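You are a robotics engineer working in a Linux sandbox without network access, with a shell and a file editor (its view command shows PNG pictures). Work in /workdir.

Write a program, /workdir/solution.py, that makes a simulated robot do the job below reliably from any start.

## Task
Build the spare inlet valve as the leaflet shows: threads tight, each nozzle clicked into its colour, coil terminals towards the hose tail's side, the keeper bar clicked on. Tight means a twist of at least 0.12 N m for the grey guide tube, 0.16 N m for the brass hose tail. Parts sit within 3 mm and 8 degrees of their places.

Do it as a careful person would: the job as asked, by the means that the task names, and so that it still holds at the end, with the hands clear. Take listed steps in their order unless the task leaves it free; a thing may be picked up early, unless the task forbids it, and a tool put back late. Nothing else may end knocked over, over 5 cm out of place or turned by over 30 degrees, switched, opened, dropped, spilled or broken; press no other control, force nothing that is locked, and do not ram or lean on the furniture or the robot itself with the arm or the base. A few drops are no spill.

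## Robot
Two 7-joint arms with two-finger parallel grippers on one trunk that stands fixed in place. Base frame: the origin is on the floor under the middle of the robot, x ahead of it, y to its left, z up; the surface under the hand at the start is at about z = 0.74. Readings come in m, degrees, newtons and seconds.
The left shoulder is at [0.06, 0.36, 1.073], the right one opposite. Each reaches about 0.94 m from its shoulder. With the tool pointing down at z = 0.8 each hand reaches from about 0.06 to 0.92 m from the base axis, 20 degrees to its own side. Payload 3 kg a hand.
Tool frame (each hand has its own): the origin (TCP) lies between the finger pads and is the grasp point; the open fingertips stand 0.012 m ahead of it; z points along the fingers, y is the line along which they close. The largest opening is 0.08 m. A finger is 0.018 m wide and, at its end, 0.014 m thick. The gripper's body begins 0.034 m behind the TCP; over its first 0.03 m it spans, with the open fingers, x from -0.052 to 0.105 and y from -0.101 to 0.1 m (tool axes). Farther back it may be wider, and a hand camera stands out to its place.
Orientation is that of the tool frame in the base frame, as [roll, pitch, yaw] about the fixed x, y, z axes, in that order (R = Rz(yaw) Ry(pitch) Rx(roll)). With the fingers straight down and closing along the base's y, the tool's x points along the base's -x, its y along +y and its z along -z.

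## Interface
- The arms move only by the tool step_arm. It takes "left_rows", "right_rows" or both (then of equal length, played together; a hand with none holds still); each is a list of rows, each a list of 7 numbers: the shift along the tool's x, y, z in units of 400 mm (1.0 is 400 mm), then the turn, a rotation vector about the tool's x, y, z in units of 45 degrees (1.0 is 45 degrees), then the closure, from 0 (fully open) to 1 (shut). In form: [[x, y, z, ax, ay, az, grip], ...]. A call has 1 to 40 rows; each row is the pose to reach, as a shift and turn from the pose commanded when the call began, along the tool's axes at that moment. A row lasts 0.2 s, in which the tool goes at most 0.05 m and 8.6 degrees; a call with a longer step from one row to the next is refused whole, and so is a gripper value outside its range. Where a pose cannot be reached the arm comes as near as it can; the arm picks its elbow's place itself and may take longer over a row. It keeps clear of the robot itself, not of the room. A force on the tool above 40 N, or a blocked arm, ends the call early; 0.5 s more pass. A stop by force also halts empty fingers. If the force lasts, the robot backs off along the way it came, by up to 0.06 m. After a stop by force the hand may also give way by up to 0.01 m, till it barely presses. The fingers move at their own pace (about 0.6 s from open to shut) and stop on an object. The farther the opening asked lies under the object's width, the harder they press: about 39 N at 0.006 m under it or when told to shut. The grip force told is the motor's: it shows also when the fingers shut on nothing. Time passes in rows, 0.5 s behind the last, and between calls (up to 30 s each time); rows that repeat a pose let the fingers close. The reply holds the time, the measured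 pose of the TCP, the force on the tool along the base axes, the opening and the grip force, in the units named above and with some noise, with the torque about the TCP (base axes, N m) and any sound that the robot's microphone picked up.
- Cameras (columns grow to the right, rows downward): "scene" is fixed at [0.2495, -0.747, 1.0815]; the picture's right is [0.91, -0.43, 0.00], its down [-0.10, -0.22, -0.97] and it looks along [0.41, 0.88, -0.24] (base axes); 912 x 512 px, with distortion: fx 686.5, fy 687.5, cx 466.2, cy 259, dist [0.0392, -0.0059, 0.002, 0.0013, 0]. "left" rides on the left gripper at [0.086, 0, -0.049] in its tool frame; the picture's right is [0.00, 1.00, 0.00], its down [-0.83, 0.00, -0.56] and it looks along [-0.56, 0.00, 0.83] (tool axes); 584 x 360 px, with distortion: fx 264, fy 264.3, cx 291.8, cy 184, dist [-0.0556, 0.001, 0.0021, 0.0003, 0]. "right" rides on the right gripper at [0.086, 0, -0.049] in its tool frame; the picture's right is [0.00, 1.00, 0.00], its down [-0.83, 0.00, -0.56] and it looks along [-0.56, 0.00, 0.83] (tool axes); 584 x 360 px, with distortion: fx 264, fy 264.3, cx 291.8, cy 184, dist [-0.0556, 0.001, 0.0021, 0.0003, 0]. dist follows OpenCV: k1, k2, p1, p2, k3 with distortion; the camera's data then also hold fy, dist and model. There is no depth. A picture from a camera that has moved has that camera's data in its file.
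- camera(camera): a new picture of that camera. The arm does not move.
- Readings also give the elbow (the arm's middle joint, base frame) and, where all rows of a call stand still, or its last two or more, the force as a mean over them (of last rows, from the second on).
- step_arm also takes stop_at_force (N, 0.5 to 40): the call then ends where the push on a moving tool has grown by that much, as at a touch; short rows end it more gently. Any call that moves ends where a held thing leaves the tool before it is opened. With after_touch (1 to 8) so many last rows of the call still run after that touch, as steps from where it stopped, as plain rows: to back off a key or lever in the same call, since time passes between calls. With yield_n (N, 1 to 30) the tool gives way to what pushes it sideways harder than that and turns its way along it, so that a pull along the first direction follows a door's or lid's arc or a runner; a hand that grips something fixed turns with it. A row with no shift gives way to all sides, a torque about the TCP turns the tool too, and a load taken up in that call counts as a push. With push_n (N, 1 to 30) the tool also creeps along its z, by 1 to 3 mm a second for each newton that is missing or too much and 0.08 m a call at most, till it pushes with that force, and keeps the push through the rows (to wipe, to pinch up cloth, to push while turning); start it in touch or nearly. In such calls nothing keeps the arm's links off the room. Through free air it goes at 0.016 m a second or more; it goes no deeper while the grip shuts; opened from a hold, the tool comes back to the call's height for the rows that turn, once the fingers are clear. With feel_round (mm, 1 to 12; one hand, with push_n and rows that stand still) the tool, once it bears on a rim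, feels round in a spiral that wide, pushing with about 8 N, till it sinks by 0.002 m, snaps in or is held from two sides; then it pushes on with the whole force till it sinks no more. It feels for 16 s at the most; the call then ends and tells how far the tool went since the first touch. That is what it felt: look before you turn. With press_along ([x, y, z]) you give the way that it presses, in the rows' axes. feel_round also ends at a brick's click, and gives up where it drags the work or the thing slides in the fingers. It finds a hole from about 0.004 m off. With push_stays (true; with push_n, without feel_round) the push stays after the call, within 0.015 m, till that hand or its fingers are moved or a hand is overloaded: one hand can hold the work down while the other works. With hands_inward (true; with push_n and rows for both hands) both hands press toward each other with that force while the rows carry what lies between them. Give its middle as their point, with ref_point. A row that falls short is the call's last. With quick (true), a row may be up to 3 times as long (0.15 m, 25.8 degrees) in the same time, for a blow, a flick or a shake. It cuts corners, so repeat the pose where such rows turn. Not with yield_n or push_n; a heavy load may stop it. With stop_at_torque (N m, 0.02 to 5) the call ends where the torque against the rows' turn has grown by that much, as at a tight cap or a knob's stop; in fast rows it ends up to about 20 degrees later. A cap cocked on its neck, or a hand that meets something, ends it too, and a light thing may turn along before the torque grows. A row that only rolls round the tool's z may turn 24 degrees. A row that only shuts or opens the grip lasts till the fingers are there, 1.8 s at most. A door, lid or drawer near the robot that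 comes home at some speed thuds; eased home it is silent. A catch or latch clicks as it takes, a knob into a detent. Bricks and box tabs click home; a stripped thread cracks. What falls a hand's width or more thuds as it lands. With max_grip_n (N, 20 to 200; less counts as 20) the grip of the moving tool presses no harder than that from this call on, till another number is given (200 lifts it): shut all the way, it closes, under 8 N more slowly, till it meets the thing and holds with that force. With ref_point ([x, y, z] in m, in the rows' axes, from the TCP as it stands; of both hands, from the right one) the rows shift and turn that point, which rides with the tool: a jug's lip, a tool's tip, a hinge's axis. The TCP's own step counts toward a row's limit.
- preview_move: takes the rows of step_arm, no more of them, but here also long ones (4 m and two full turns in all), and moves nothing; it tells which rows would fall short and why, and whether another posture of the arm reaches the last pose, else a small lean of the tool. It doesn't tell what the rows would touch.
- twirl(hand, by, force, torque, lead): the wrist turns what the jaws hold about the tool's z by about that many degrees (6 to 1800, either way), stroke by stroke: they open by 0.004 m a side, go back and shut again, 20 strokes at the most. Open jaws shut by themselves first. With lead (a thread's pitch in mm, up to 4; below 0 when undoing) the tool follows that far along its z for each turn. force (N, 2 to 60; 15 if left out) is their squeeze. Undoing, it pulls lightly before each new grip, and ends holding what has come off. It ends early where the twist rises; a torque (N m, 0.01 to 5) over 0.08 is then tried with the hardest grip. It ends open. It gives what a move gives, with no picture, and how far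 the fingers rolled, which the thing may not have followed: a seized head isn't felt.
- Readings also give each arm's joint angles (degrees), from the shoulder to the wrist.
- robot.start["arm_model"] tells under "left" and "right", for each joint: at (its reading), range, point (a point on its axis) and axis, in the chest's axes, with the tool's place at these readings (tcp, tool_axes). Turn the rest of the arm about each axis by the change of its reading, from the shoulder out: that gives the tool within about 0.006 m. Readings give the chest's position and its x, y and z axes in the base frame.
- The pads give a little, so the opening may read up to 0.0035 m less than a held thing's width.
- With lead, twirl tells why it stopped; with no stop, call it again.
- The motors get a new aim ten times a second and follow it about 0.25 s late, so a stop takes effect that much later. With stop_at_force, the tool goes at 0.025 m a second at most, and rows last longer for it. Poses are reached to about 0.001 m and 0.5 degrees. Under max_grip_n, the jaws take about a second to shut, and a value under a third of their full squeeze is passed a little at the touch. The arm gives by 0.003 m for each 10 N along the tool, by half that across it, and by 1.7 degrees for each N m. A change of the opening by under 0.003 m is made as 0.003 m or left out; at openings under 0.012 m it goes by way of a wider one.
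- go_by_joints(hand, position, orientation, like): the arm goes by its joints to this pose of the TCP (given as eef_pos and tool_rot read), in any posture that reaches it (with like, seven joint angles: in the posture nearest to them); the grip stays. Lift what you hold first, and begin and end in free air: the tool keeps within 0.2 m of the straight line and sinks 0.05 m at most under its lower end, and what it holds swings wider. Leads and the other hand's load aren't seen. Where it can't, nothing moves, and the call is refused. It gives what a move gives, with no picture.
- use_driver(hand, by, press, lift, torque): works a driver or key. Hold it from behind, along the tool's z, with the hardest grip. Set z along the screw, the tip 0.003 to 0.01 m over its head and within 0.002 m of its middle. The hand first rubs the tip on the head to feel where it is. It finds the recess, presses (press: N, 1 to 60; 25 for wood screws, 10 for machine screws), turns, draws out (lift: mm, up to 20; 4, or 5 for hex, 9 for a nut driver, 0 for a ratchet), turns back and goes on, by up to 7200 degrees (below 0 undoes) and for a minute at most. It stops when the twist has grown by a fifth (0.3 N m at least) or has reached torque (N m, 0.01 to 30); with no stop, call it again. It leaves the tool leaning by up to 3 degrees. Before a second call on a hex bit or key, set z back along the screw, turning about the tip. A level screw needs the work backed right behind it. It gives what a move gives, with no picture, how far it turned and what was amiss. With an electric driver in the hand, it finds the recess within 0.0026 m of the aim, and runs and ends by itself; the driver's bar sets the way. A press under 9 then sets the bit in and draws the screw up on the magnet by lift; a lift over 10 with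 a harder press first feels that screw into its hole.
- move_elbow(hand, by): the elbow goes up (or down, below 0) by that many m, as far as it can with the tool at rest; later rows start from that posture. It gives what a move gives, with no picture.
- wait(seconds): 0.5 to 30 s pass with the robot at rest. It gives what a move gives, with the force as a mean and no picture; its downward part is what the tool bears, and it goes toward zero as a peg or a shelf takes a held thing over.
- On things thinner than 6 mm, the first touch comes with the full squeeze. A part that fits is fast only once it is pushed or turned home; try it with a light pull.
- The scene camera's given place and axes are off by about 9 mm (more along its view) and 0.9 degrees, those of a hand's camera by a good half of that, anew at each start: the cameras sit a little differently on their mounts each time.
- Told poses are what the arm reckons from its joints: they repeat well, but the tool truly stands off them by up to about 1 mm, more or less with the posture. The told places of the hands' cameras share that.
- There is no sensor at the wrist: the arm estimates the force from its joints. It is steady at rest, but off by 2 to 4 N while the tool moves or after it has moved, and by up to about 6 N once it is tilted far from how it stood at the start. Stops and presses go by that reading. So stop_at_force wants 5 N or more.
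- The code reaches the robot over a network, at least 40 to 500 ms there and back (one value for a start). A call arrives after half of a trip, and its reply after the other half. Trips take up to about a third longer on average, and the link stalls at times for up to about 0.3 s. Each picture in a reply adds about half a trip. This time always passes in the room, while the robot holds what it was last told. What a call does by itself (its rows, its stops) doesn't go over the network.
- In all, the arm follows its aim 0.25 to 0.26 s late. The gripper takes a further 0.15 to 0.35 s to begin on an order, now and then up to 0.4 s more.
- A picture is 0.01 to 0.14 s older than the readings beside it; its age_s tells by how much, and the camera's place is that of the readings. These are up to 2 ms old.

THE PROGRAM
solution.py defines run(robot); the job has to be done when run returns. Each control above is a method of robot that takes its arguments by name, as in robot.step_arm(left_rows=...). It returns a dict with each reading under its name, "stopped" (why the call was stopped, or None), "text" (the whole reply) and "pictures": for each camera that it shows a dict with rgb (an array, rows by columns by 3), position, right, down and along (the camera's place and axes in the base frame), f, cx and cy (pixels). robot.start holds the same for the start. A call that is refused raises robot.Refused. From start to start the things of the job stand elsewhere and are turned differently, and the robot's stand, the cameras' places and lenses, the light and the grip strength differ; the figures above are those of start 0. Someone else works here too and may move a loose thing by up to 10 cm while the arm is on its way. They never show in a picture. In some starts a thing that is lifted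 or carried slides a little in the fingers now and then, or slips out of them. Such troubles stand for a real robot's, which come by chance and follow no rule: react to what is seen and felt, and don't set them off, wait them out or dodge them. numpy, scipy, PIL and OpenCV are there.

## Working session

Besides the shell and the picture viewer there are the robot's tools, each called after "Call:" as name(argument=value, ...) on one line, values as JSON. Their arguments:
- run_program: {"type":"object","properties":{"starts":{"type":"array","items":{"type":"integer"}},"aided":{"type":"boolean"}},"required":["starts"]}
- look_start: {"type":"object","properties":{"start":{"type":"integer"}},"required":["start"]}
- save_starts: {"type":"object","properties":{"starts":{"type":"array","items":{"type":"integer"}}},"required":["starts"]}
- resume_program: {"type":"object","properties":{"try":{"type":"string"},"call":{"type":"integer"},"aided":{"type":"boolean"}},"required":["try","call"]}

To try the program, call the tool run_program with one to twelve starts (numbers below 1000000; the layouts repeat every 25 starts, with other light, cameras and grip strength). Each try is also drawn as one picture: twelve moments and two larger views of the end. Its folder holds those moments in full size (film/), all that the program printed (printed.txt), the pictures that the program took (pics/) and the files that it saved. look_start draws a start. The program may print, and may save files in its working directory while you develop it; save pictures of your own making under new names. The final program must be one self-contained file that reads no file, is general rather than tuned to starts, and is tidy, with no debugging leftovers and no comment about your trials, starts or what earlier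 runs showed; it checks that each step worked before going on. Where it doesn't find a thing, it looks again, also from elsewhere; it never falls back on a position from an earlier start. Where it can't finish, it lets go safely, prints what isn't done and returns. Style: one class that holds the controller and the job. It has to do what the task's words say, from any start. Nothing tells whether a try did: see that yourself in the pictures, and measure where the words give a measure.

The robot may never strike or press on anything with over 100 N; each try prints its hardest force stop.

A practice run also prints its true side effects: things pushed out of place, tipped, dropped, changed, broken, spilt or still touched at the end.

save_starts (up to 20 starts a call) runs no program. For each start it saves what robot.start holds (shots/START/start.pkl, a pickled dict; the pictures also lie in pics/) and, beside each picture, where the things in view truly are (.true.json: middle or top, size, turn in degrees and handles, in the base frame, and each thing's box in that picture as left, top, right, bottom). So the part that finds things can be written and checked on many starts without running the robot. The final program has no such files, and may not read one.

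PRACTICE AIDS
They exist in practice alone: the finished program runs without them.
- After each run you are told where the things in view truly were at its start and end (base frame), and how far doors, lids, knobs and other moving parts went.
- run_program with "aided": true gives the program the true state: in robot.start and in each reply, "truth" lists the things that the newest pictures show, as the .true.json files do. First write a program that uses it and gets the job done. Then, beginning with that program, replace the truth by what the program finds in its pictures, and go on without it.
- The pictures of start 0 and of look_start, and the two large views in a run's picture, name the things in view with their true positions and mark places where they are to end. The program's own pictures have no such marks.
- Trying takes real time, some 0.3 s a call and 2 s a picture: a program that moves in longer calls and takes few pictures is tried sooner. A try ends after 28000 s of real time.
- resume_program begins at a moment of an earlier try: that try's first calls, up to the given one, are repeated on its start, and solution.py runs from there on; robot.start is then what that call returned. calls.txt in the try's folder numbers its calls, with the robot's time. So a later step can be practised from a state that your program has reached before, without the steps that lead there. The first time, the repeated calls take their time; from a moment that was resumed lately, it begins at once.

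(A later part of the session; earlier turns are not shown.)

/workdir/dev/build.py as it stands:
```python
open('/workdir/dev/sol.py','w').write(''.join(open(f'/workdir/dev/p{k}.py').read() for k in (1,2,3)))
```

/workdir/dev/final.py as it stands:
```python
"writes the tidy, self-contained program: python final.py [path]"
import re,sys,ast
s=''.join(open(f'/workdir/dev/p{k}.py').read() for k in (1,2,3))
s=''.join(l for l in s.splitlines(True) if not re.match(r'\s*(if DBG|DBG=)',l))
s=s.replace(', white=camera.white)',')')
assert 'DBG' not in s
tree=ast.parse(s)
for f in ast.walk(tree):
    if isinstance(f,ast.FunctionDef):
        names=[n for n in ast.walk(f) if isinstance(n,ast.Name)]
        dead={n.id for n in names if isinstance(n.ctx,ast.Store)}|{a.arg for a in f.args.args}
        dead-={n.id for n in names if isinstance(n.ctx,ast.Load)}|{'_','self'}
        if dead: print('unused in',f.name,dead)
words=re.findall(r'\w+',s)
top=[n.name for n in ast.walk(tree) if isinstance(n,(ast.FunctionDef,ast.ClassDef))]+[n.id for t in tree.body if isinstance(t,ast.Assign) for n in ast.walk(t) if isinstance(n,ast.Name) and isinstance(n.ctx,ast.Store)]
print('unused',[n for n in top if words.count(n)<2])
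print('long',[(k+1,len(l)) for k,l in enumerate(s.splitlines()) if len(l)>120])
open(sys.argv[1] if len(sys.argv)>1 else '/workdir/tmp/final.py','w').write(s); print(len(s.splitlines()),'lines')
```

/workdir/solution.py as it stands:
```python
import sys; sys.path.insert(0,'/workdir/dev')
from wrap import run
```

View /workdir/runs/031_start42/film.png

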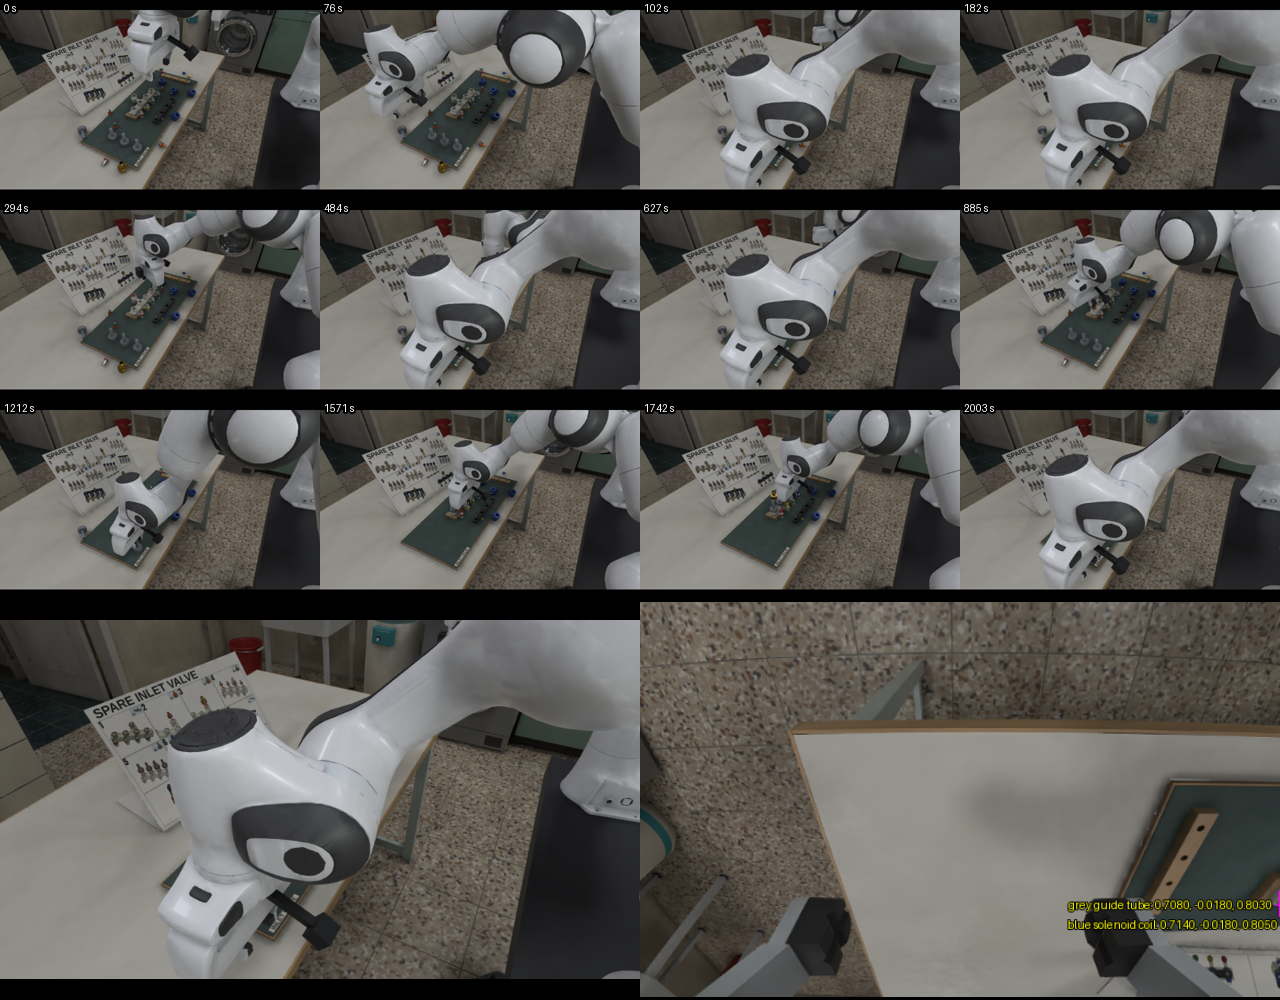

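```bash
cd /workdir; for k in 1 2 3; do cp dev/p$k.py dev/p$k.031; done; python dev/final.py /workdir/solution.py; grep -nE "force stop|stopped in row.*(above|over|40)" runs/031_start42/log.txt | cut -c1-400 | head; grep -n "STOP" runs/031_start42/log.txt | grep -v "changed" | cut -c1-400; sed -n 1,60p runs/031_start42/log.txt | cut -c1-140 | grep -v "^#"; sed -n 200,215p runs/031_start42/log.txt | cut -c1-160; tail -20 runs/031_start42/log.txt | cut -c1-160
```

```text
unused ['__init__']
long []
1821 lines
682:#382 t1035 reach_for>close_on>grip L[1] 708.5,295.2,800.4 F-0,-1,3 Tz-0.10 w12.2/44 STOP stopped in row 1 (left hand): the force on the tool passed its limit at 40 N (the readings are from after the stop); the commanded pose is now the measured one
611:#329 t916 transfer>seat_held>enter L[3] 706.9,86.1,806.2 F1,-1,3 Tz0.08 w6.6/44 {'push_n': 8, 'feel_round': 4} STOP stopped in row 3 (left hand): it sank and bears again, or is held from two sides; the commanded pose is now the measured one ['the left tool went since the first touch: [-0.0014, 0.0005, -0.0059]']
682:#382 t1035 reach_for>close_on>grip L[1] 708.5,295.2,800.4 F-0,-1,3 Tz-0.10 w12.2/44 STOP stopped in row 1 (left hand): the force on the tool passed its limit at 40 N (the readings are from after the stop); the commanded pose is now the measured one
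[107, 107]
leaflet 45.99
body right [708.13  59.76 750.9 ] 0.5
body left [708.21  59.57 751.2 ] 0.54
[0.9  0.94 0.85 0.83] [0. 0. 0. 0.]
64 6.41 [648. 296. 766.] ('guide tube', '0.96 0.54')
64 6.28 [586. 294. 766.] ('guide tube', '0.93 0.53')
64 5.91 [709. 296. 764.] ('guide tube', '0.96 0.57')
64 5.75 [595. 108. 765.] ('keeper bar', '0.85 0.57')
64 4.21 [843. 321. 759.] ('guide tube', '0.90 0.52')
64 0.82 [521. 232. 752.] None
64 0.44 [673. -19. 761.] None
64 0.3 [677. -77. 773.] None
64 0.26 [708. 137. 778.] None
64 0.22 [710.  34. 776.] None
64 0.22 [710. -18. 776.] None
32 6.31 [ 704. -134.  768.] ('coil', '0.98 0.41')
32 5.35 [534.  74. 762.] ('coil', '0.96 0.35')
32 5.15 [610. -80. 767.] ('coil', '0.96 0.45')
32 4.84 [ 530. -116.  760.] ('coil', '0.94 0.47')
32 1.81 [ 647. -299.  754.] ('blue nozzle', '0.88 0.56')
8 4.22 [593. 386. 757.] ('yellow nozzle', '1.00 0.21')
8 1.45 [ 606. -274.  749.] ('yellow nozzle', '0.92 0.54')
8 1.04 [603. 399. 753.] ('hose tail', '0.76 0.31')
8 0.6 [604. 378. 753.] ('yellow nozzle', '0.96 0.27')
8 0.35 [580. 377. 750.] ('yellow nozzle', '0.87 0.33')
4 0.58 [507. 233. 750.] ('strainer', '0.67 0.53')
2 1.99 [664. 387. 754.] ('plunger', '0.93 0.52')
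2 1.89 [678. -77. 754.] ('plunger', '0.92 0.45')
2 1.69 [735. 244. 753.] ('plunger', '0.89 0.45')
2 1.54 [810. 185. 754.] ('plunger', '0.92 0.58')
2 0.18 [ 752. -228.  756.] None
1 1.66 [ 756. -231.  760.] ('red nozzle', '0.91 0.45')
16 1.73 [ 784. -274.  753.] ('green nozzle', '0.84 0.49')
#101 t287 tour>travel>follow L[11] 683.5,60.2,880.8 F1,-2,0 Tz-0.05 w79.9/0
#102 valve_views>tour>look cam left
#103 t291 tour>travel>follow L[14] 663.3,39.9,880.6 F1,-1,0 Tz-0.07 w79.9/0
#104 valve_views>tour>look cam left
#105 t294 tour>travel>follow L[12] 683.0,39.4,879.8 F-0,-3,1 Tz0.01 w79.9/0
#106 valve_views>tour>look cam left
review body [-0.39 -0.02 -0.04] 0.58
stra [-0.77  0.2  -1.38  0.54  0.53  0.  ] 0.73 0.59 []
=== advance hose tail state106 real 538 cpu 173
Mishap: no hose tail was found.
MISHAP at 106 
#107 t298 clear_hands>feel L[8] 683.2,40.0,915.0 F-0,-0,-1 Tz-0.09 w79.9/0 {'stop_at_force': 20}
#108 t302 park>travel>follow L[19] 480.4,470.0,960.6 F2,-3,0 Tz-0.04 w79.9/0
#109 t304 clear_hands>park L[0] 480.5,470.2,960.0 F1,-2,1 Tz0.04 w79.9/0 {'position': [np.float64(0.48), np.float64(0.47), np.float64(0.96)], 'orientation': [18
#110 t309 tour>travel>follow L[18] 682.1,58.9,880.2 F-0,-0,3 Tz0.00 w79.9/0
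#111 valve_views>tour>look cam left
#783 t1979 seat_held>click>press R[1] 708.0,60.1,832.5 F-1,-1,9 Tz0.09 w21.1/44
#784 t1980 seat_held>click>press R[1] 708.4,60.3,832.4 F-4,-2,12 Tz0.07 w21.1/44
#785 t1981 seat_held>click>press R[1] 708.3,60.3,832.4 F-3,-2,13 Tz0.07 w21.1/44
#786 t1982 seat_held>click>press R[1] 707.8,60.0,831.5 F-4,-5,14 Tz-0.02 w21.1/44 ['heard: snap']
#787 t1983 seat_held>click>press R[2] 707.9,60.0,831.5 F-2,-2,3 Tz-0.03 w21.1/45
click True -0.08
#788 t1984 leave>let_go>grip R[1] 707.5,59.8,831.1 F-2,1,0 Tz-0.06 w29.0/0
#789 t1985 leave>move>follow R[4] 707.8,59.6,846.6 F-1,-2,-0 Tz-0.03 w29.0/0
#790 t1987 tour>travel>follow R[6] 682.5,60.3,879.2 F-0,-2,0 Tz-0.16 w79.5/0
#791 valve_views>tour>look cam right
#792 t1991 tour>travel>follow R[15] 663.5,80.4,879.3 F-1,-1,-0 Tz0.00 w79.5/0
#793 valve_views>tour>look cam right
#794 t1994 tour>travel>follow R[12] 682.8,79.9,880.3 F-2,-0,-0 Tz0.03 w79.5/0
#795 valve_views>tour>look cam right
review body [ 0.13 -0.02  0.01] 0.43
keep [ 0.04  0.02 -0.03  0.06  0.68  0.28] 0.77 0.39 []
#796 t1998 clear_hands>feel R[8] 682.8,79.6,914.9 F0,2,-1 Tz-0.12 w79.5/0 {'stop_at_force': 20}
#797 t2003 park>travel>follow R[22] 479.6,-469.1,959.0 F-1,-2,0 Tz0.00 w79.5/0
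The valve is built.
end 797 2002.7 3284.58
```

```bash
cd /workdir; grep -nE "missing|hose tail|MISHAP|route hose" runs/031_start42/log.txt | cut -c1-150 | head -60; cat dev/rv.py; python dev/rv.py 031_start42 1 - 3 791 793 795
```

```text
50:8 1.04 [603. 399. 753.] ('hose tail', '0.76 0.31')
61:missing Counter({'hose tail': 1})
111:missing Counter({'hose tail': 1})
170:missing Counter({'hose tail': 1})
208:=== advance hose tail state106 real 538 cpu 173
209:Mishap: no hose tail was found.
210:MISHAP at 106 
257:missing Counter({'hose tail': 1})
307:missing Counter({'hose tail': 1})
354:8 4.37 [593. 386. 757.] ('hose tail', '0.84 0.21')
362:missing Counter()
364:=== advance hose tail state179 real 830 cpu 316
370:Mishap: the hose tail is not where it was.
371:MISHAP at 184 
418:missing Counter({'hose tail': 1})
468:missing Counter({'hose tail': 1})
516:8 4.31 [593. 386. 757.] ('hose tail', '0.85 0.20')
524:missing Counter()
526:=== advance hose tail state258 real 1151 cpu 462
533:route hose tail [592.64 387.29 740.07] 0.0 2.3 left   seat
"rv.py RUN scale crop(x0,y0,x1,y1|-) cols n1 n2 ... -> tmp/a.png"
import sys,pickle,glob,cv2,numpy as np
run=glob.glob(f'/workdir/runs/{sys.argv[1]}*')[0]; sc=float(sys.argv[2]); cols=int(sys.argv[4]); ims=[]
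for n in sys.argv[5:]:
    r=pickle.load(open(f'{run}/rec/{n}.pkl','rb'))[2]; im=np.array(next(iter(r['pictures'].values()))['rgb'])[...,::-1]
    if sys.argv[3]!='-': x0,y0,x1,y1=map(int,sys.argv[3].split(',')); im=im[y0:y1,x0:x1]
    im=cv2.resize(np.ascontiguousarray(im),None,fx=sc,fy=sc,interpolation=cv2.INTER_CUBIC); cv2.putText(im,n,(3,14),0,.5,(0,255,255),1); ims.append(im)
while len(ims)%cols: ims.append(ims[0]*0)
cv2.imwrite('/workdir/tmp/a.png',np.vstack([np.hstack(ims[i:i+cols]) for i in range(0,len(ims),cols)]))
```

```bash
cd /workdir; sed -n 268,400p dev/p3.py
```

```text
        for tool in (self.viewpoint(hand, part, hover), hover):
            self.travel(hand, tool)
            views.append(self.look(hand))
        things = self.things(part)
        found = identify([kind], middle, [window(view, things, middle, kind.colour) for view in views],
                         things, self.board, [part.pose])
        if found is None:
            raise RuntimeError(f"the {kind.name} is not where it was")
        vote = sum(label_vote(view, found.pose) for view in views) if kind is COIL else 1
        if DBG: print("inspect", found.share, found.support, offset(part.pose, found.pose), vote)
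        part.pose = found.pose @ COIL_OVER if vote < -0.1 else found.pose
        return vote != 0

    def measure_body(self):
        """Measures the body anew, since it has play in its cradle. Returns the pictures taken."""
        hand = min(SIDE, key=lambda hand: norm(self.aim[hand][:2, 3] - self.body[:2, 3]))
        views = self.valve_views(hand)
        sights, doubt = sights_of(views, self.things()[1:]), [3, 3, 0.01, 1e-3, 1e-3, 2]
        body, support = max((refine(BODY, self.body, sights, doubt, (*wide, 2.5, 2, 1.5, 1.5, 1.5))
                             for wide in ((), (9, 7, 6, 5, 4, 3))), key=lambda fit: fit[1])
        if DBG: print("review body", offset(self.body, body)[[0, 1, 5]], support)
        if support < 0.28:
            raise RuntimeError("the valve body has left its place")
        for part in self.parts:
            if part.seat:
                part.pose = body @ inv(self.body) @ part.pose
        self.body = body
        return views

    def review(self, seats):
        """Looks at the parts in these seats. One that is off its place is set right, one that is gone is sought."""
        views = self.measure_body()
        for part in [part for part in self.parts if any(part.seat is seat for seat in seats)]:
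            kind, seat, sights = part.kind, part.seat, sights_of(views, self.things(part))
            shape = [solid for solid in kind.shape if seat.home + solid.high[2] > 36]
            pose, support = max((refine(shape, start, sights, [1, 1, 2, 3, 3, 8 if kind is COIL else 1],
                                        (4, 3, 2.5, 2, 1.5, 1.5)) for start in spun(kind, part.pose)),
                                key=lambda fit: fit[1])
            share, miss = share_shown(kind.shape, part.pose, kind.colour, sights), offset(part.pose, pose)
            if DBG: print(kind.name[:4], miss, share, support, [round(float(label_vote(view, pose)), 2) for view in views if kind is COIL])
            if share < 0.2 or share < 0.6 and support < 0.3:
                seat.done, part.seat = False, None
            elif kind.name not in CLICKING and (norm(miss[:3]) > 2.8 or abs(miss[5]) > 4):
                seat.faults += 1
                seat.done = seat.faults > PATIENCE
                part.pose = part.pose if seat.done or kind.name in TIGHT else pose
            seat.checked = seat.done
        if gone := [seat for seat in seats if not any(part.seat is seat for part in self.parts)]:
            raise RuntimeError(f"a {gone[0].kind.name} is not in its seat")

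    # ------------------------------------------------------------ planning

    def try_grasp(self, hand, part, grasp, points, rough):
        """A hold on a part near the grasp, with the best opening and clear of the ground, or None."""
        width, middle, _ = bite(part.kind, grasp)
        if not 0 < width < 62 or abs(middle) > 0.6 and not rough:
            return None
        best = Record(cost=np.inf)
        for slack, drag, price in [(10, 0, 0), (5, 0, 2)] + [(26, 8, 1), (26, -8, 1)] * (part.kind is BAR):
            tool = part.pose @ grasp @ shift(y=middle + drag)
            short = shortfall(tool, width + slack, points, self.board)
            if short < 9 and price < best.cost:
                cost = price + (short / 4) ** 2 + crowding(tool @ shift(z=-short), width + slack, points, self.board)
                if cost < best.cost:
                    best = Record(hand=hand, part=part, grasp=grasp @ shift(0, middle, -short), width=width,
                                  slack=slack, drag=drag, rough=rough, cost=cost, giver=None)
        if np.isfinite(best.cost):
            final, _, length = bite(part.kind, best.grasp)
            if final > width - 0.7 and length > 1.5 and fits_part(part.kind, best.grasp, width):
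                best.cost += max(5 - length, 0) / 2
                return best
        return None

    def picks(self, part, rough=False):
        """The holds on a loose part, cheapest first: by its top if it stands, else by its foot, or any rough one."""
        kind, tilt, middle = part.kind, tilt_of(part.pose), middle_of(part.kind, part.pose)
        first = turn(Z, bearing(part.pose[2, :3]) if tilt > 5 and (tilt > 45 or kind is not COIL) else 0)
        points, holds = self.obstacles(middle, part), []
        for hand in SIDE:
            if rough:
                poses, costs = rough_grasps(part)
            elif tilt < 45:
                poses, costs = grasps([kind.top], LEANS, SPINS[[6, 18]] if kind is BAR else first @ SPINS)
                costs += slant(poses) / 8 + 8 * off_flats(poses) * (kind is COIL)
            else:
                poses, costs = grasps(kind.foot, LEANS + tilt, first @ FINE_SPINS)
            tools = part.pose @ poses
            costs += np.where(slant(tools) < 38, slant(tools) / 12, np.inf) + 6 * abs(tools[:, 2, 1])
            costs += strain(hand, tools) + abs(posture(hand, tools)[2] - posture(hand, self.aim[hand])[2]) / 100
            costs += norm(self.aim[hand][:3, 3] - middle) / 250
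            for miss in self.misses:
                alike = np.exp(-norm(tools[:, :3, :3] - miss[:3, :3], axis=(1, 2)) ** 2 / 0.2)
                costs += (norm(tools[:, :3, 3] - miss[:3, 3], axis=1) < 15) * (2 + 8 * alike)
            least, ranks = np.inf, np.linspace(0, 1, 9000, endpoint=False) ** 2 * np.isfinite(costs).sum()
            for k in np.argsort(costs)[np.unique(np.int32(ranks))]:
                if costs[k] >= least + (10 if tilt < 45 and not rough else 1.5):
                    break
                if hold := self.try_grasp(hand, part, poses[k], points, rough):
                    hold.cost += costs[k]
                    least = min(least, hold.cost)
                    holds.append(hold)
        return sorted(holds, key=lambda hold: hold.cost)

    def setting(self, hold, poses, points):
        """The cost of the best of some poses in which to let go of a held part, and that pose."""
        tools = np.array(poses) @ hold.grasp
        costs = strain(hold.hand, tools) + abs(posture(hold.hand, tools)[2] - 45) / 200
        best, opening = (np.inf, None), hold.width + hold.part.kind.release - 1
        for k in np.argsort(costs):
            if costs[k] < best[0]:
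                cost = costs[k] + crowding(tools[k], opening, points, self.board)
                best = (cost, poses[k]) if cost < best[0] else best
        return best

    def seat_poses(self, seat):
        return [self.body @ shift(seat.x, seat.y, seat.home) @ turn(Z, degrees) for degrees in seat.kind.turns]

    def spare_poses(self, part, upright):
        """Poses on the freest other spot of the mat that both hands reach: upright, or lying with the top away."""
        spots = carry(self.board, [(x, y, 0) for x in range(-125, 80, 10) for y in range(-270, 280, 10)])
        points = self.clutter(part)
        free, roomy = (KDTree(points[points[:, 2] > self.board[2, 3] + height, :2]).query(spots[:, :2])[0]
                       for height in (1, 32))
        reach = np.hypot(spots[:, 0] - SHOULDER[0], abs(spots[:, 1]) + SHOULDER[1])
        way = norm(spots - part.pose[:3, 3], axis=1)
        spot = spots[np.argmax(np.minimum(free, 32 + part.kind.size) + np.minimum(roomy, 125) / 3
                               - np.maximum(reach - 760, 0) - (reach + way) / 80 - 30 * np.exp(-way / 40))]
        if upright:
            return list(shift(*spot) @ SPINS)
        lying = turn(Z, -bearing(part.pose[:3, 2])) @ shift(*-middle_of(part.kind, part.pose)) @ part.pose
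        lying = shift(z=1 - lowest(part.kind.shape, lying)) @ lying
        return [shift(*spot) @ turn(Z, yaw) @ lying for yaw in range(-60, 61, 15)]
```

View /workdir/tmp/a.png

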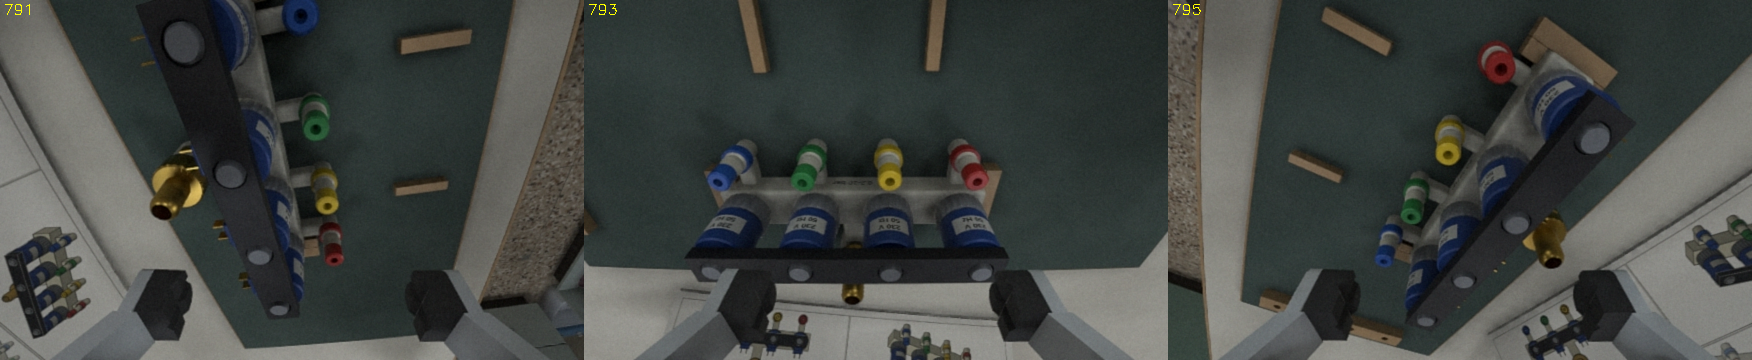

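```bash
cd /workdir; grep -n "^def \|^class " dev/p1.py | tail -50; sed -n '/^def identify/,$p' dev/p1.py | head -150
```

```text
115:def skin_of(shape, pitch=3):
130:def kind_of(name, colour, middle, shape, top, foot=(), turns=range(0, 360, 15), release=8):
169:def pads(opening):
173:def fingers(opening):
178:def outline(shape, eye):
206:def screened(shape, eye, points, slack=0.15):
241:def camera_pose(picture):
248:def straightened(picture):
257:def table_colour(rgb):
263:def colour_bits(rgb, white):
285:def eye_of(view):
289:def projection(view):
293:def project(view, points):
299:def on_plane(view, pixels, height):
306:def paint(canvas, view, shape, pose, value, grow=0):
314:def open_pixels(view, things=(), grow=2):
322:def edge_offsets(view, pixels, normals, reach):
338:def in_sight(view, points, screens):
347:def edge_terms(view, shape, pose, screens, reach):
366:def levers(points, pulls, origin):
371:def rough_board(views, height):
389:def calibrate_on_mat(views, board):
431:def calibrate_on_body(views, body):
452:def refine(shape, guess, sights, doubt, reaches=(2.5, 2, 1.5, 1.5, 1.5), frame=None):
472:def sights_of(views, things):
476:def mimics(things, colour):
482:def window(view, things, point, colour):
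490:def cover(kind, poses, windows, cell, moves=np.zeros((1, 3))):
526:def share_covered(kind, pose, windows):
532:def attitudes(kind):
541:def headroom(points, board):
546:def footing(kind, pose, board):
554:def search_pose(kind, spot, windows, board):
579:def locate(kind, pose, views, things, slips, doubt, tool):
605:def colour_cloud(views, things, board, colour):
622:def ground_at(board, points):
629:def middle_of(kind, pose):
633:def tilt_of(pose):
637:def best_windows(views, things, point, colour, count=4):
649:def spun(kind, pose):
654:def settle(kind, pose, windows, things, board):
671:def identify(kinds, spot, windows, things, board, guesses=()):
691:def find_parts(views, things, board):
717:def distance(shape, points):
737:def find_leaflet(views, board):
755:def port_nozzles(views, body):
763:def share_shown(shape, pose, colour, sights):
772:def rise_of(points, before, after):
781:def hidden_share(part, things, eye):
788:def label_vote(view, pose):
def identify(kinds, spot, windows, things, board, guesses=()):
    """The part that best explains the pictures of a spot, or None."""
    best = None
    for kind in kinds if len(windows) > 1 else []:
        rough = search_pose(kind, spot, windows, board) + list(guesses)
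        if kind is PLUNGER:
            rough.append(rough[0] @ shift(z=kind.shape[0].high[2]) @ turn(X, 180))
        for pose in rough:
            if share_covered(kind, pose, windows)[1] > 0.4:
                pose, support = max((settle(kind, start, windows, things, board) for start in spun(kind, pose)),
                                    key=lambda fit: fit[1])
                area, share = share_covered(kind, pose, windows)
                rests = footing(kind, pose, board)
                merit = area * (0.2 + support) * rests * (rests > 0.5)
                if DBG>1: print('    ',kind.name,round(area),round(share,2),round(support,2),round(footing(kind,pose,board),2),round(tilt_of(pose)),round(bearing(pose[:,2])))
                if share > max(0.45, 1 - support) and support > 0.2 and merit > (best.merit if best else 0):
                    best = Record(kind=kind, pose=pose, seat=None, moves=0, merit=merit, share=share, support=support)
    return best


def find_parts(views, things, board):
    """The parts on the table, other than the known things."""
    things, parts = list(things), []
    for colour in dict.fromkeys(kind.colour for kind in KINDS):
        cloud, blanks = colour_cloud(views, things, board, colour), 0
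        while blanks < 6:
            mass = cv2.GaussianBlur(np.float32(cloud.sum(0)), (0, 0), 3)
            peak = np.unravel_index(mass.argmax(), mass.shape)
            if mass[peak] < 0.12:
                break
            near = norm(CELLS[0, ..., :2] - CELLS[0][peak][:2], axis=-1) < 14
            spot = carry(board, CELLS[cloud & near].mean(0))
            part = identify([kind for kind in KINDS if kind.colour == colour], spot,
                            best_windows(views, things, spot, colour), things, board)
            if DBG: print(colour, mass[peak].round(2), spot.round(), part and (part.kind.name, "%.2f %.2f"%(part.share,part.support)))
            cloud &= ~near
            if part and not any(distance(other.kind.shape, carry(inv(other.pose), middle_of(part.kind, part.pose))) < 0
                                for other in parts):
                parts.append(part)
                things.append((part.kind.shape, part.pose))
                cloud &= colour_cloud(views, things, board, colour)
            else:
                blanks += 1
    return parts


def distance(shape, points):
    """How far each point lies outside a shape."""
    gaps = []
    for solid in shape:
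        beyond = np.maximum(solid.low - points, points - solid.high)
        if solid.radius:
            beyond = np.stack([norm(points[..., :2] - solid.at, axis=-1) - solid.radius, beyond[..., 2]], -1)
        gaps.append(norm(np.maximum(beyond, 0), axis=-1) + np.minimum(beyond.max(-1), 0))
    return np.min(gaps, 0)


COIL_OVER = shift(z=29) @ turn(X, 180)
LEAFLET = [block((0, 6), (-216, 216), (0, 310), HUES | GREY)]
LEAFLET_LEAN = 30
LEAFLET_DARK = [(-54, 41), (-72, 41), (-102, 41), (-132, 41), (-152, 41), (-102, 71),
                (141, 76), (128, 79), (116, 66), (102, 72), (90, 58), (76, 65), (63, 50)]
LEAFLET_LIGHT = [(-35, 41), (-172, 41), (-70, 64), (-135, 64), (-72, 20), (-102, 20), (-132, 20),
                 (166, 72), (38, 52), (70, 80), (130, 22), (105, 88), (20, 40)]


def find_leaflet(views, board):
    """The leaflet's pose behind the mat, from the two dark drawings along its foot, or None."""
    marks = np.array([(0, y, z) for y, z in LEAFLET_DARK + LEAFLET_LIGHT])
    wanted = np.float32([1] * len(LEAFLET_DARK) + [-1] * len(LEAFLET_LIGHT))
    feet = np.array([(x, y, BOARD.low[2]) for x in range(120, 250, 4) for y in range(-180, 180, 5)])
    darkness = [cv2.GaussianBlur(np.float32(view.bits & DARK > 0), (0, 0), 2) * open_pixels(view) for view in views]
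    best, found = 6, None
    for yaw in range(-18, 19, 2):
        attitude = turn(Z, yaw) @ turn(Y, LEAFLET_LEAN)
        points = carry(board, feet[:, None] + carry(attitude, marks))
        scores = sum(cv2.remap(dark, np.float32(project(view, points)), None, cv2.INTER_NEAREST) @ wanted
                     for view, dark in zip(views, darkness))
        if scores.max() > best:
            best, found = scores.max(), board @ shift(*feet[scores.argmax()]) @ attitude
    if DBG: print('leaflet', best)
    return found


def port_nozzles(views, body):
    """The kinds of nozzle in the order of the ports, from the colours of the ports' collars."""
    collars, sights = [solid for solid in BODY if solid.colour], sights_of(views, [(BODY, body)])
    votes = np.array([[share_shown([collar], body, kind.colour, sights) for kind in NOZZLES] for collar in collars])
    if DBG: print(votes.diagonal(), np.sort(votes)[:, -2])
    return [NOZZLES[k] for k in max(itertools.permutations(range(4)), key=lambda order: votes[range(4), order].sum())]


def share_shown(shape, pose, colour, sights):
    """The share of a shape's visible points that some (view, screens) pairs show in a colour."""
    points, hits = carry(pose, skin_of([solid for solid in shape if solid.colour & colour], 2)), []
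    for view, screens in sights:
        columns, rows = np.int32(np.round(project(view, points[in_sight(view, points, [(shape, pose), *screens])]))).T
        hits += list(view.bits[rows, columns] & colour > 0)
    return sum(hits) / max(len(hits), 1)


def rise_of(points, before, after):
    """How far the points have risen from one view to the next."""
    def colours(view, spots):
        return cv2.remap(view.smooth, np.float32(project(view, spots))[None], None, cv2.INTER_LINEAR)

    return min(np.arange(0, 7, 0.5),
               key=lambda rise: abs(colours(after, points + rise * Z) - colours(before, points)).mean())


def hidden_share(part, things, eye):
    """The share of a part that the things hide from the eye."""
    points = carry(part.pose, part.kind.skin[::7])
    hidden = [screened(shape, carry(inv(pose), eye), carry(inv(pose), points)) for shape, pose in things]
    return np.any(hidden, 0).mean()


def label_vote(view, pose):
    """How much better a coil's label reads the right way up than upside down, or 0 if it doesn't show."""
    if angle(carry(inv(pose), eye_of(view)[:3, 3])[:2] @ np.eye(2, 3), -X) > 45:
        return 0
    ink = np.zeros((44, 72), np.float32)
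    for word, left, right, top in (("230", 9, 42, 2), ("V", 48, 63, 2), ("50", 9, 31, 25), ("Hz", 37, 62, 25)):
        glyphs = cv2.putText(np.zeros((80, 200), np.uint8), word, (5, 60), cv2.FONT_HERSHEY_SIMPLEX, 2, 255, 7)
        x, y, width, height = cv2.boundingRect(glyphs)
        ink[top:top + 15, left:right] = cv2.resize(glyphs[y:y + height, x:x + width], (right - left, 15),
                                                   interpolation=cv2.INTER_AREA)
    label = (16.5 * np.array([turn(Z, degrees)[:3, 0] for degrees in np.linspace(135, 225, 104)])
             + np.linspace(22, 7.5, 58)[:, None, None] * Z)
    light = cv2.remap(view.rgb, np.float32(project(view, carry(pose, label))), None, cv2.INTER_CUBIC).sum(2)
    light = np.log(np.maximum(light, np.percentile(light[8:-8, 20:-20], 2)).clip(0) + 10)
    light, text = (cv2.GaussianBlur(image, (0, 0), blur) - cv2.GaussianBlur(image, (0, 0), 6)
                   for image, blur in ((light, 0.5), (-ink, 1.8)))
    upright, over = (cv2.matchTemplate(light, way, cv2.TM_CCOEFF_NORMED).max() for way in (text, cv2.flip(text, -1)))
    return upright - over if max(upright, over) > 0.5 else 0
```

```bash
cd /workdir; sed -n 364,372p runs/031_start42/log.txt | cut -c1-150; sed -n 526,545p runs/031_start42/log.txt | cut -c1-150; cat dev/rec.py; cat dev/t_srv.py
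```

```text
=== advance hose tail state179 real 830 cpu 316
#180 t521 park>travel>follow R[17] 479.9,-470.1,960.3 F0,1,1 Tz0.23 w79.5/0
#181 t525 inspect>travel>follow L[10] 592.9,389.2,815.9 F2,-2,1 Tz-0.04 w39.6/0
#182 transfer>inspect>look cam left
#183 t529 inspect>travel>follow L[18] 585.8,411.8,810.9 F0,-2,0 Tz-0.09 w39.6/0
#184 transfer>inspect>look cam left
Mishap: the hose tail is not where it was.
MISHAP at 184 
#185 t532 clear_hands>feel L[7] 582.0,423.7,843.9 F1,-3,0 Tz-0.09 w39.6/0 {'stop_at_force': 20}
=== advance hose tail state258 real 1151 cpu 462
#259 t757 park>travel>follow R[17] 480.2,-469.6,960.0 F-1,-1,2 Tz0.06 w79.5/0
#260 t762 inspect>travel>follow L[21] 592.4,389.1,815.1 F1,-0,3 Tz0.05 w39.6/0
#261 transfer>inspect>look cam left
#262 t766 inspect>travel>follow L[15] 579.5,410.3,810.6 F1,-2,4 Tz0.07 w39.6/0
#263 transfer>inspect>look cam left
inspect 0.89 0.35 [-2.19  2.71 -1.26 19.76 12.5   3.15] 1
route hose tail [592.64 387.29 740.07] 0.0 2.3 left   seat
#264 t770 transfer>travel>follow L[13] 592.9,386.8,815.3 F-1,-2,2 Tz0.01 w25.4/0
#265 t772 reach_for>move>follow L[2] 593.2,386.7,803.6 F-1,-2,2 Tz-0.01 w25.4/0
#266 t774 reach_for><genexpr>>feel L[8] 592.9,386.9,775.6 F1,-3,3 Tz0.02 w25.4/0 {'stop_at_force': 8}
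#267 t775 reach_for>close_on>grip L[1] 592.6,387.1,775.3 F1,-3,2 Tz0.01 w16.2/44
#268 t784 transfer>travel>follow L[40] 765.9,93.6,841.2 F0,-2,1 Tz-0.07 w16.2/44
#269 t786 transfer>travel>follow L[6] 759.6,60.3,846.3 F1,-1,2 Tz-0.05 w16.2/44
#270 t789 enter>touch>feel L[22] 759.9,59.9,821.1 F1,-2,3 Tz0.00 w16.2/44 {'stop_at_force': 6} STOP stopped in row 16 (left hand): the force on the to
#271 t791 enter>touch>feel L[9] 759.7,60.0,815.4 F-1,-2,3 Tz0.04 w16.2/44 {'stop_at_force': 6} STOP stopped in row 6 (left hand): the force on the too
foot [0.] [ 0.1 -0.3]
#272 t792 leave>let_go>grip L[1] 759.7,60.1,815.4 F-0,-2,3 Tz0.05 w24.4/0
#273 t794 leave>move>follow L[4] 759.9,59.9,830.8 F1,-4,-2 Tz-0.06 w24.4/0
strokes left 180 0.0
import sys,glob,pickle,re,os,time
sys.path.insert(0,'/workdir/dev')
import build, wrap, numpy as np, cv2
S=wrap.load_sol()
def rdir(run): return glob.glob(f'/workdir/runs/{run}*' if '_' not in run else f'/workdir/runs/{run}')[0]
def rec(run,n): return pickle.load(open(f'{rdir(run)}/rec/{n}.pkl','rb'))[2]
def states(run): return sorted(int(re.search(r'state(\d+)',f)[1]) for f in glob.glob(rdir(run)+'/rec/state*'))
def builder(run,n):
    m=max([s for s in states(run) if s<=n] or states(run)[:1]); st=wrap.undump(S,f'{rdir(run)}/rec/state{m}.pkl')
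    b=S.ValveBuilder.__new__(S.ValveBuilder); b.bias={h:np.zeros(3) for h in S.SIDE}; vars(b).update(st['vars']); return b
def view(run,n,b):
    r=rec(run,n); m=n
    while 't' not in rec(run,m): m-=1
    b.reading=rec(run,m); h=next(iter(r['pictures']))
    b.robot=S.Record(camera=lambda camera:r); v=b.look(h); v.truth=r.get('truth'); return v
def calls(run,pat): return [int(m[1]) for m in re.finditer(r'^#(\d+) .*'+pat,open(rdir(run)+'/log.txt').read(),re.M)]
def draw(v,things,centre=None,half=70,zoom=3):
    im=np.clip(v.rgb*220/v.white.max(),0,255).astype(np.uint8)[...,::-1]; im=cv2.resize(im,None,fx=zoom,fy=zoom,interpolation=cv2.INTER_CUBIC)
    for k,(shape,pose) in enumerate(things):
        e=S.carry(S.inv(pose),S.eye_of(v)[:3,3]); p,_=S.outline(shape,e); p=p[~S.screened(shape,e,p)]
        for x,y in (S.project(v,S.carry(pose,p))+.5)*zoom-.5:
            if abs(x)+abs(y)<1e5: cv2.circle(im,(int(x),int(y)),1,[(0,0,255),(0,255,0),(0,255,255),(255,0,255)][k%4],-1)
    if centre is not None:
        c=S.project(v,centre)*zoom; im=cv2.getRectSubPix(im,(2*half*zoom,2*half*zoom),tuple(map(float,c)))
    return im
def sheet(ims,cols,name='a'):
    ims=list(ims)
    while len(ims)%cols: ims.append(ims[0]*0)
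    cv2.imwrite(f'/workdir/tmp/{name}.png',np.vstack([np.hstack(ims[i:i+cols]) for i in range(0,len(ims),cols)]))
"replays the first survey pictures of runs through find_parts and compares with the start truth"
from rec import *
np.set_printoptions(precision=1,suppress=True,linewidth=200)
S.DBG=int(os.environ.get('V',0))
def survey(run):
    n=states(run)[0]; b=builder(run,n)
    cs=[c for c in calls(run,'cam (left|right)') if c<=n]
    log=open(rdir(run)+'/log.txt').read()
    sw=[c for c in calls(run,'sweep>look') if c<=n][-8:]
    cs=[c for c in cs if c>=sw[0]][:14]
    return b,[view(run,c,b) for c in cs]
if __name__=='__main__':
  for run in sys.argv[1:]:
    b,vs=survey(run); old=b.parts; b.parts=[]; t0=time.time()
    P=S.find_parts(vs,b.things(),b.board)
    n=[sum(p.kind is q for p in P) for q in S.KINDS]
    st=[p for p in P if p.kind is S.STRAINER]
    print(run,'%.0fs'%(time.time()-t0),n,'OK' if n==[1,4,4,1,1,4,1,1,1,1] else 'BAD','min share %.2f sup %.2f'%(min(p.share for p in P),min(p.support for p in P)),[(p.pose[:3,3],round(S.tilt_of(p.pose)),round(p.share,2),round(p.support,2)) for p in st],flush=True)
```

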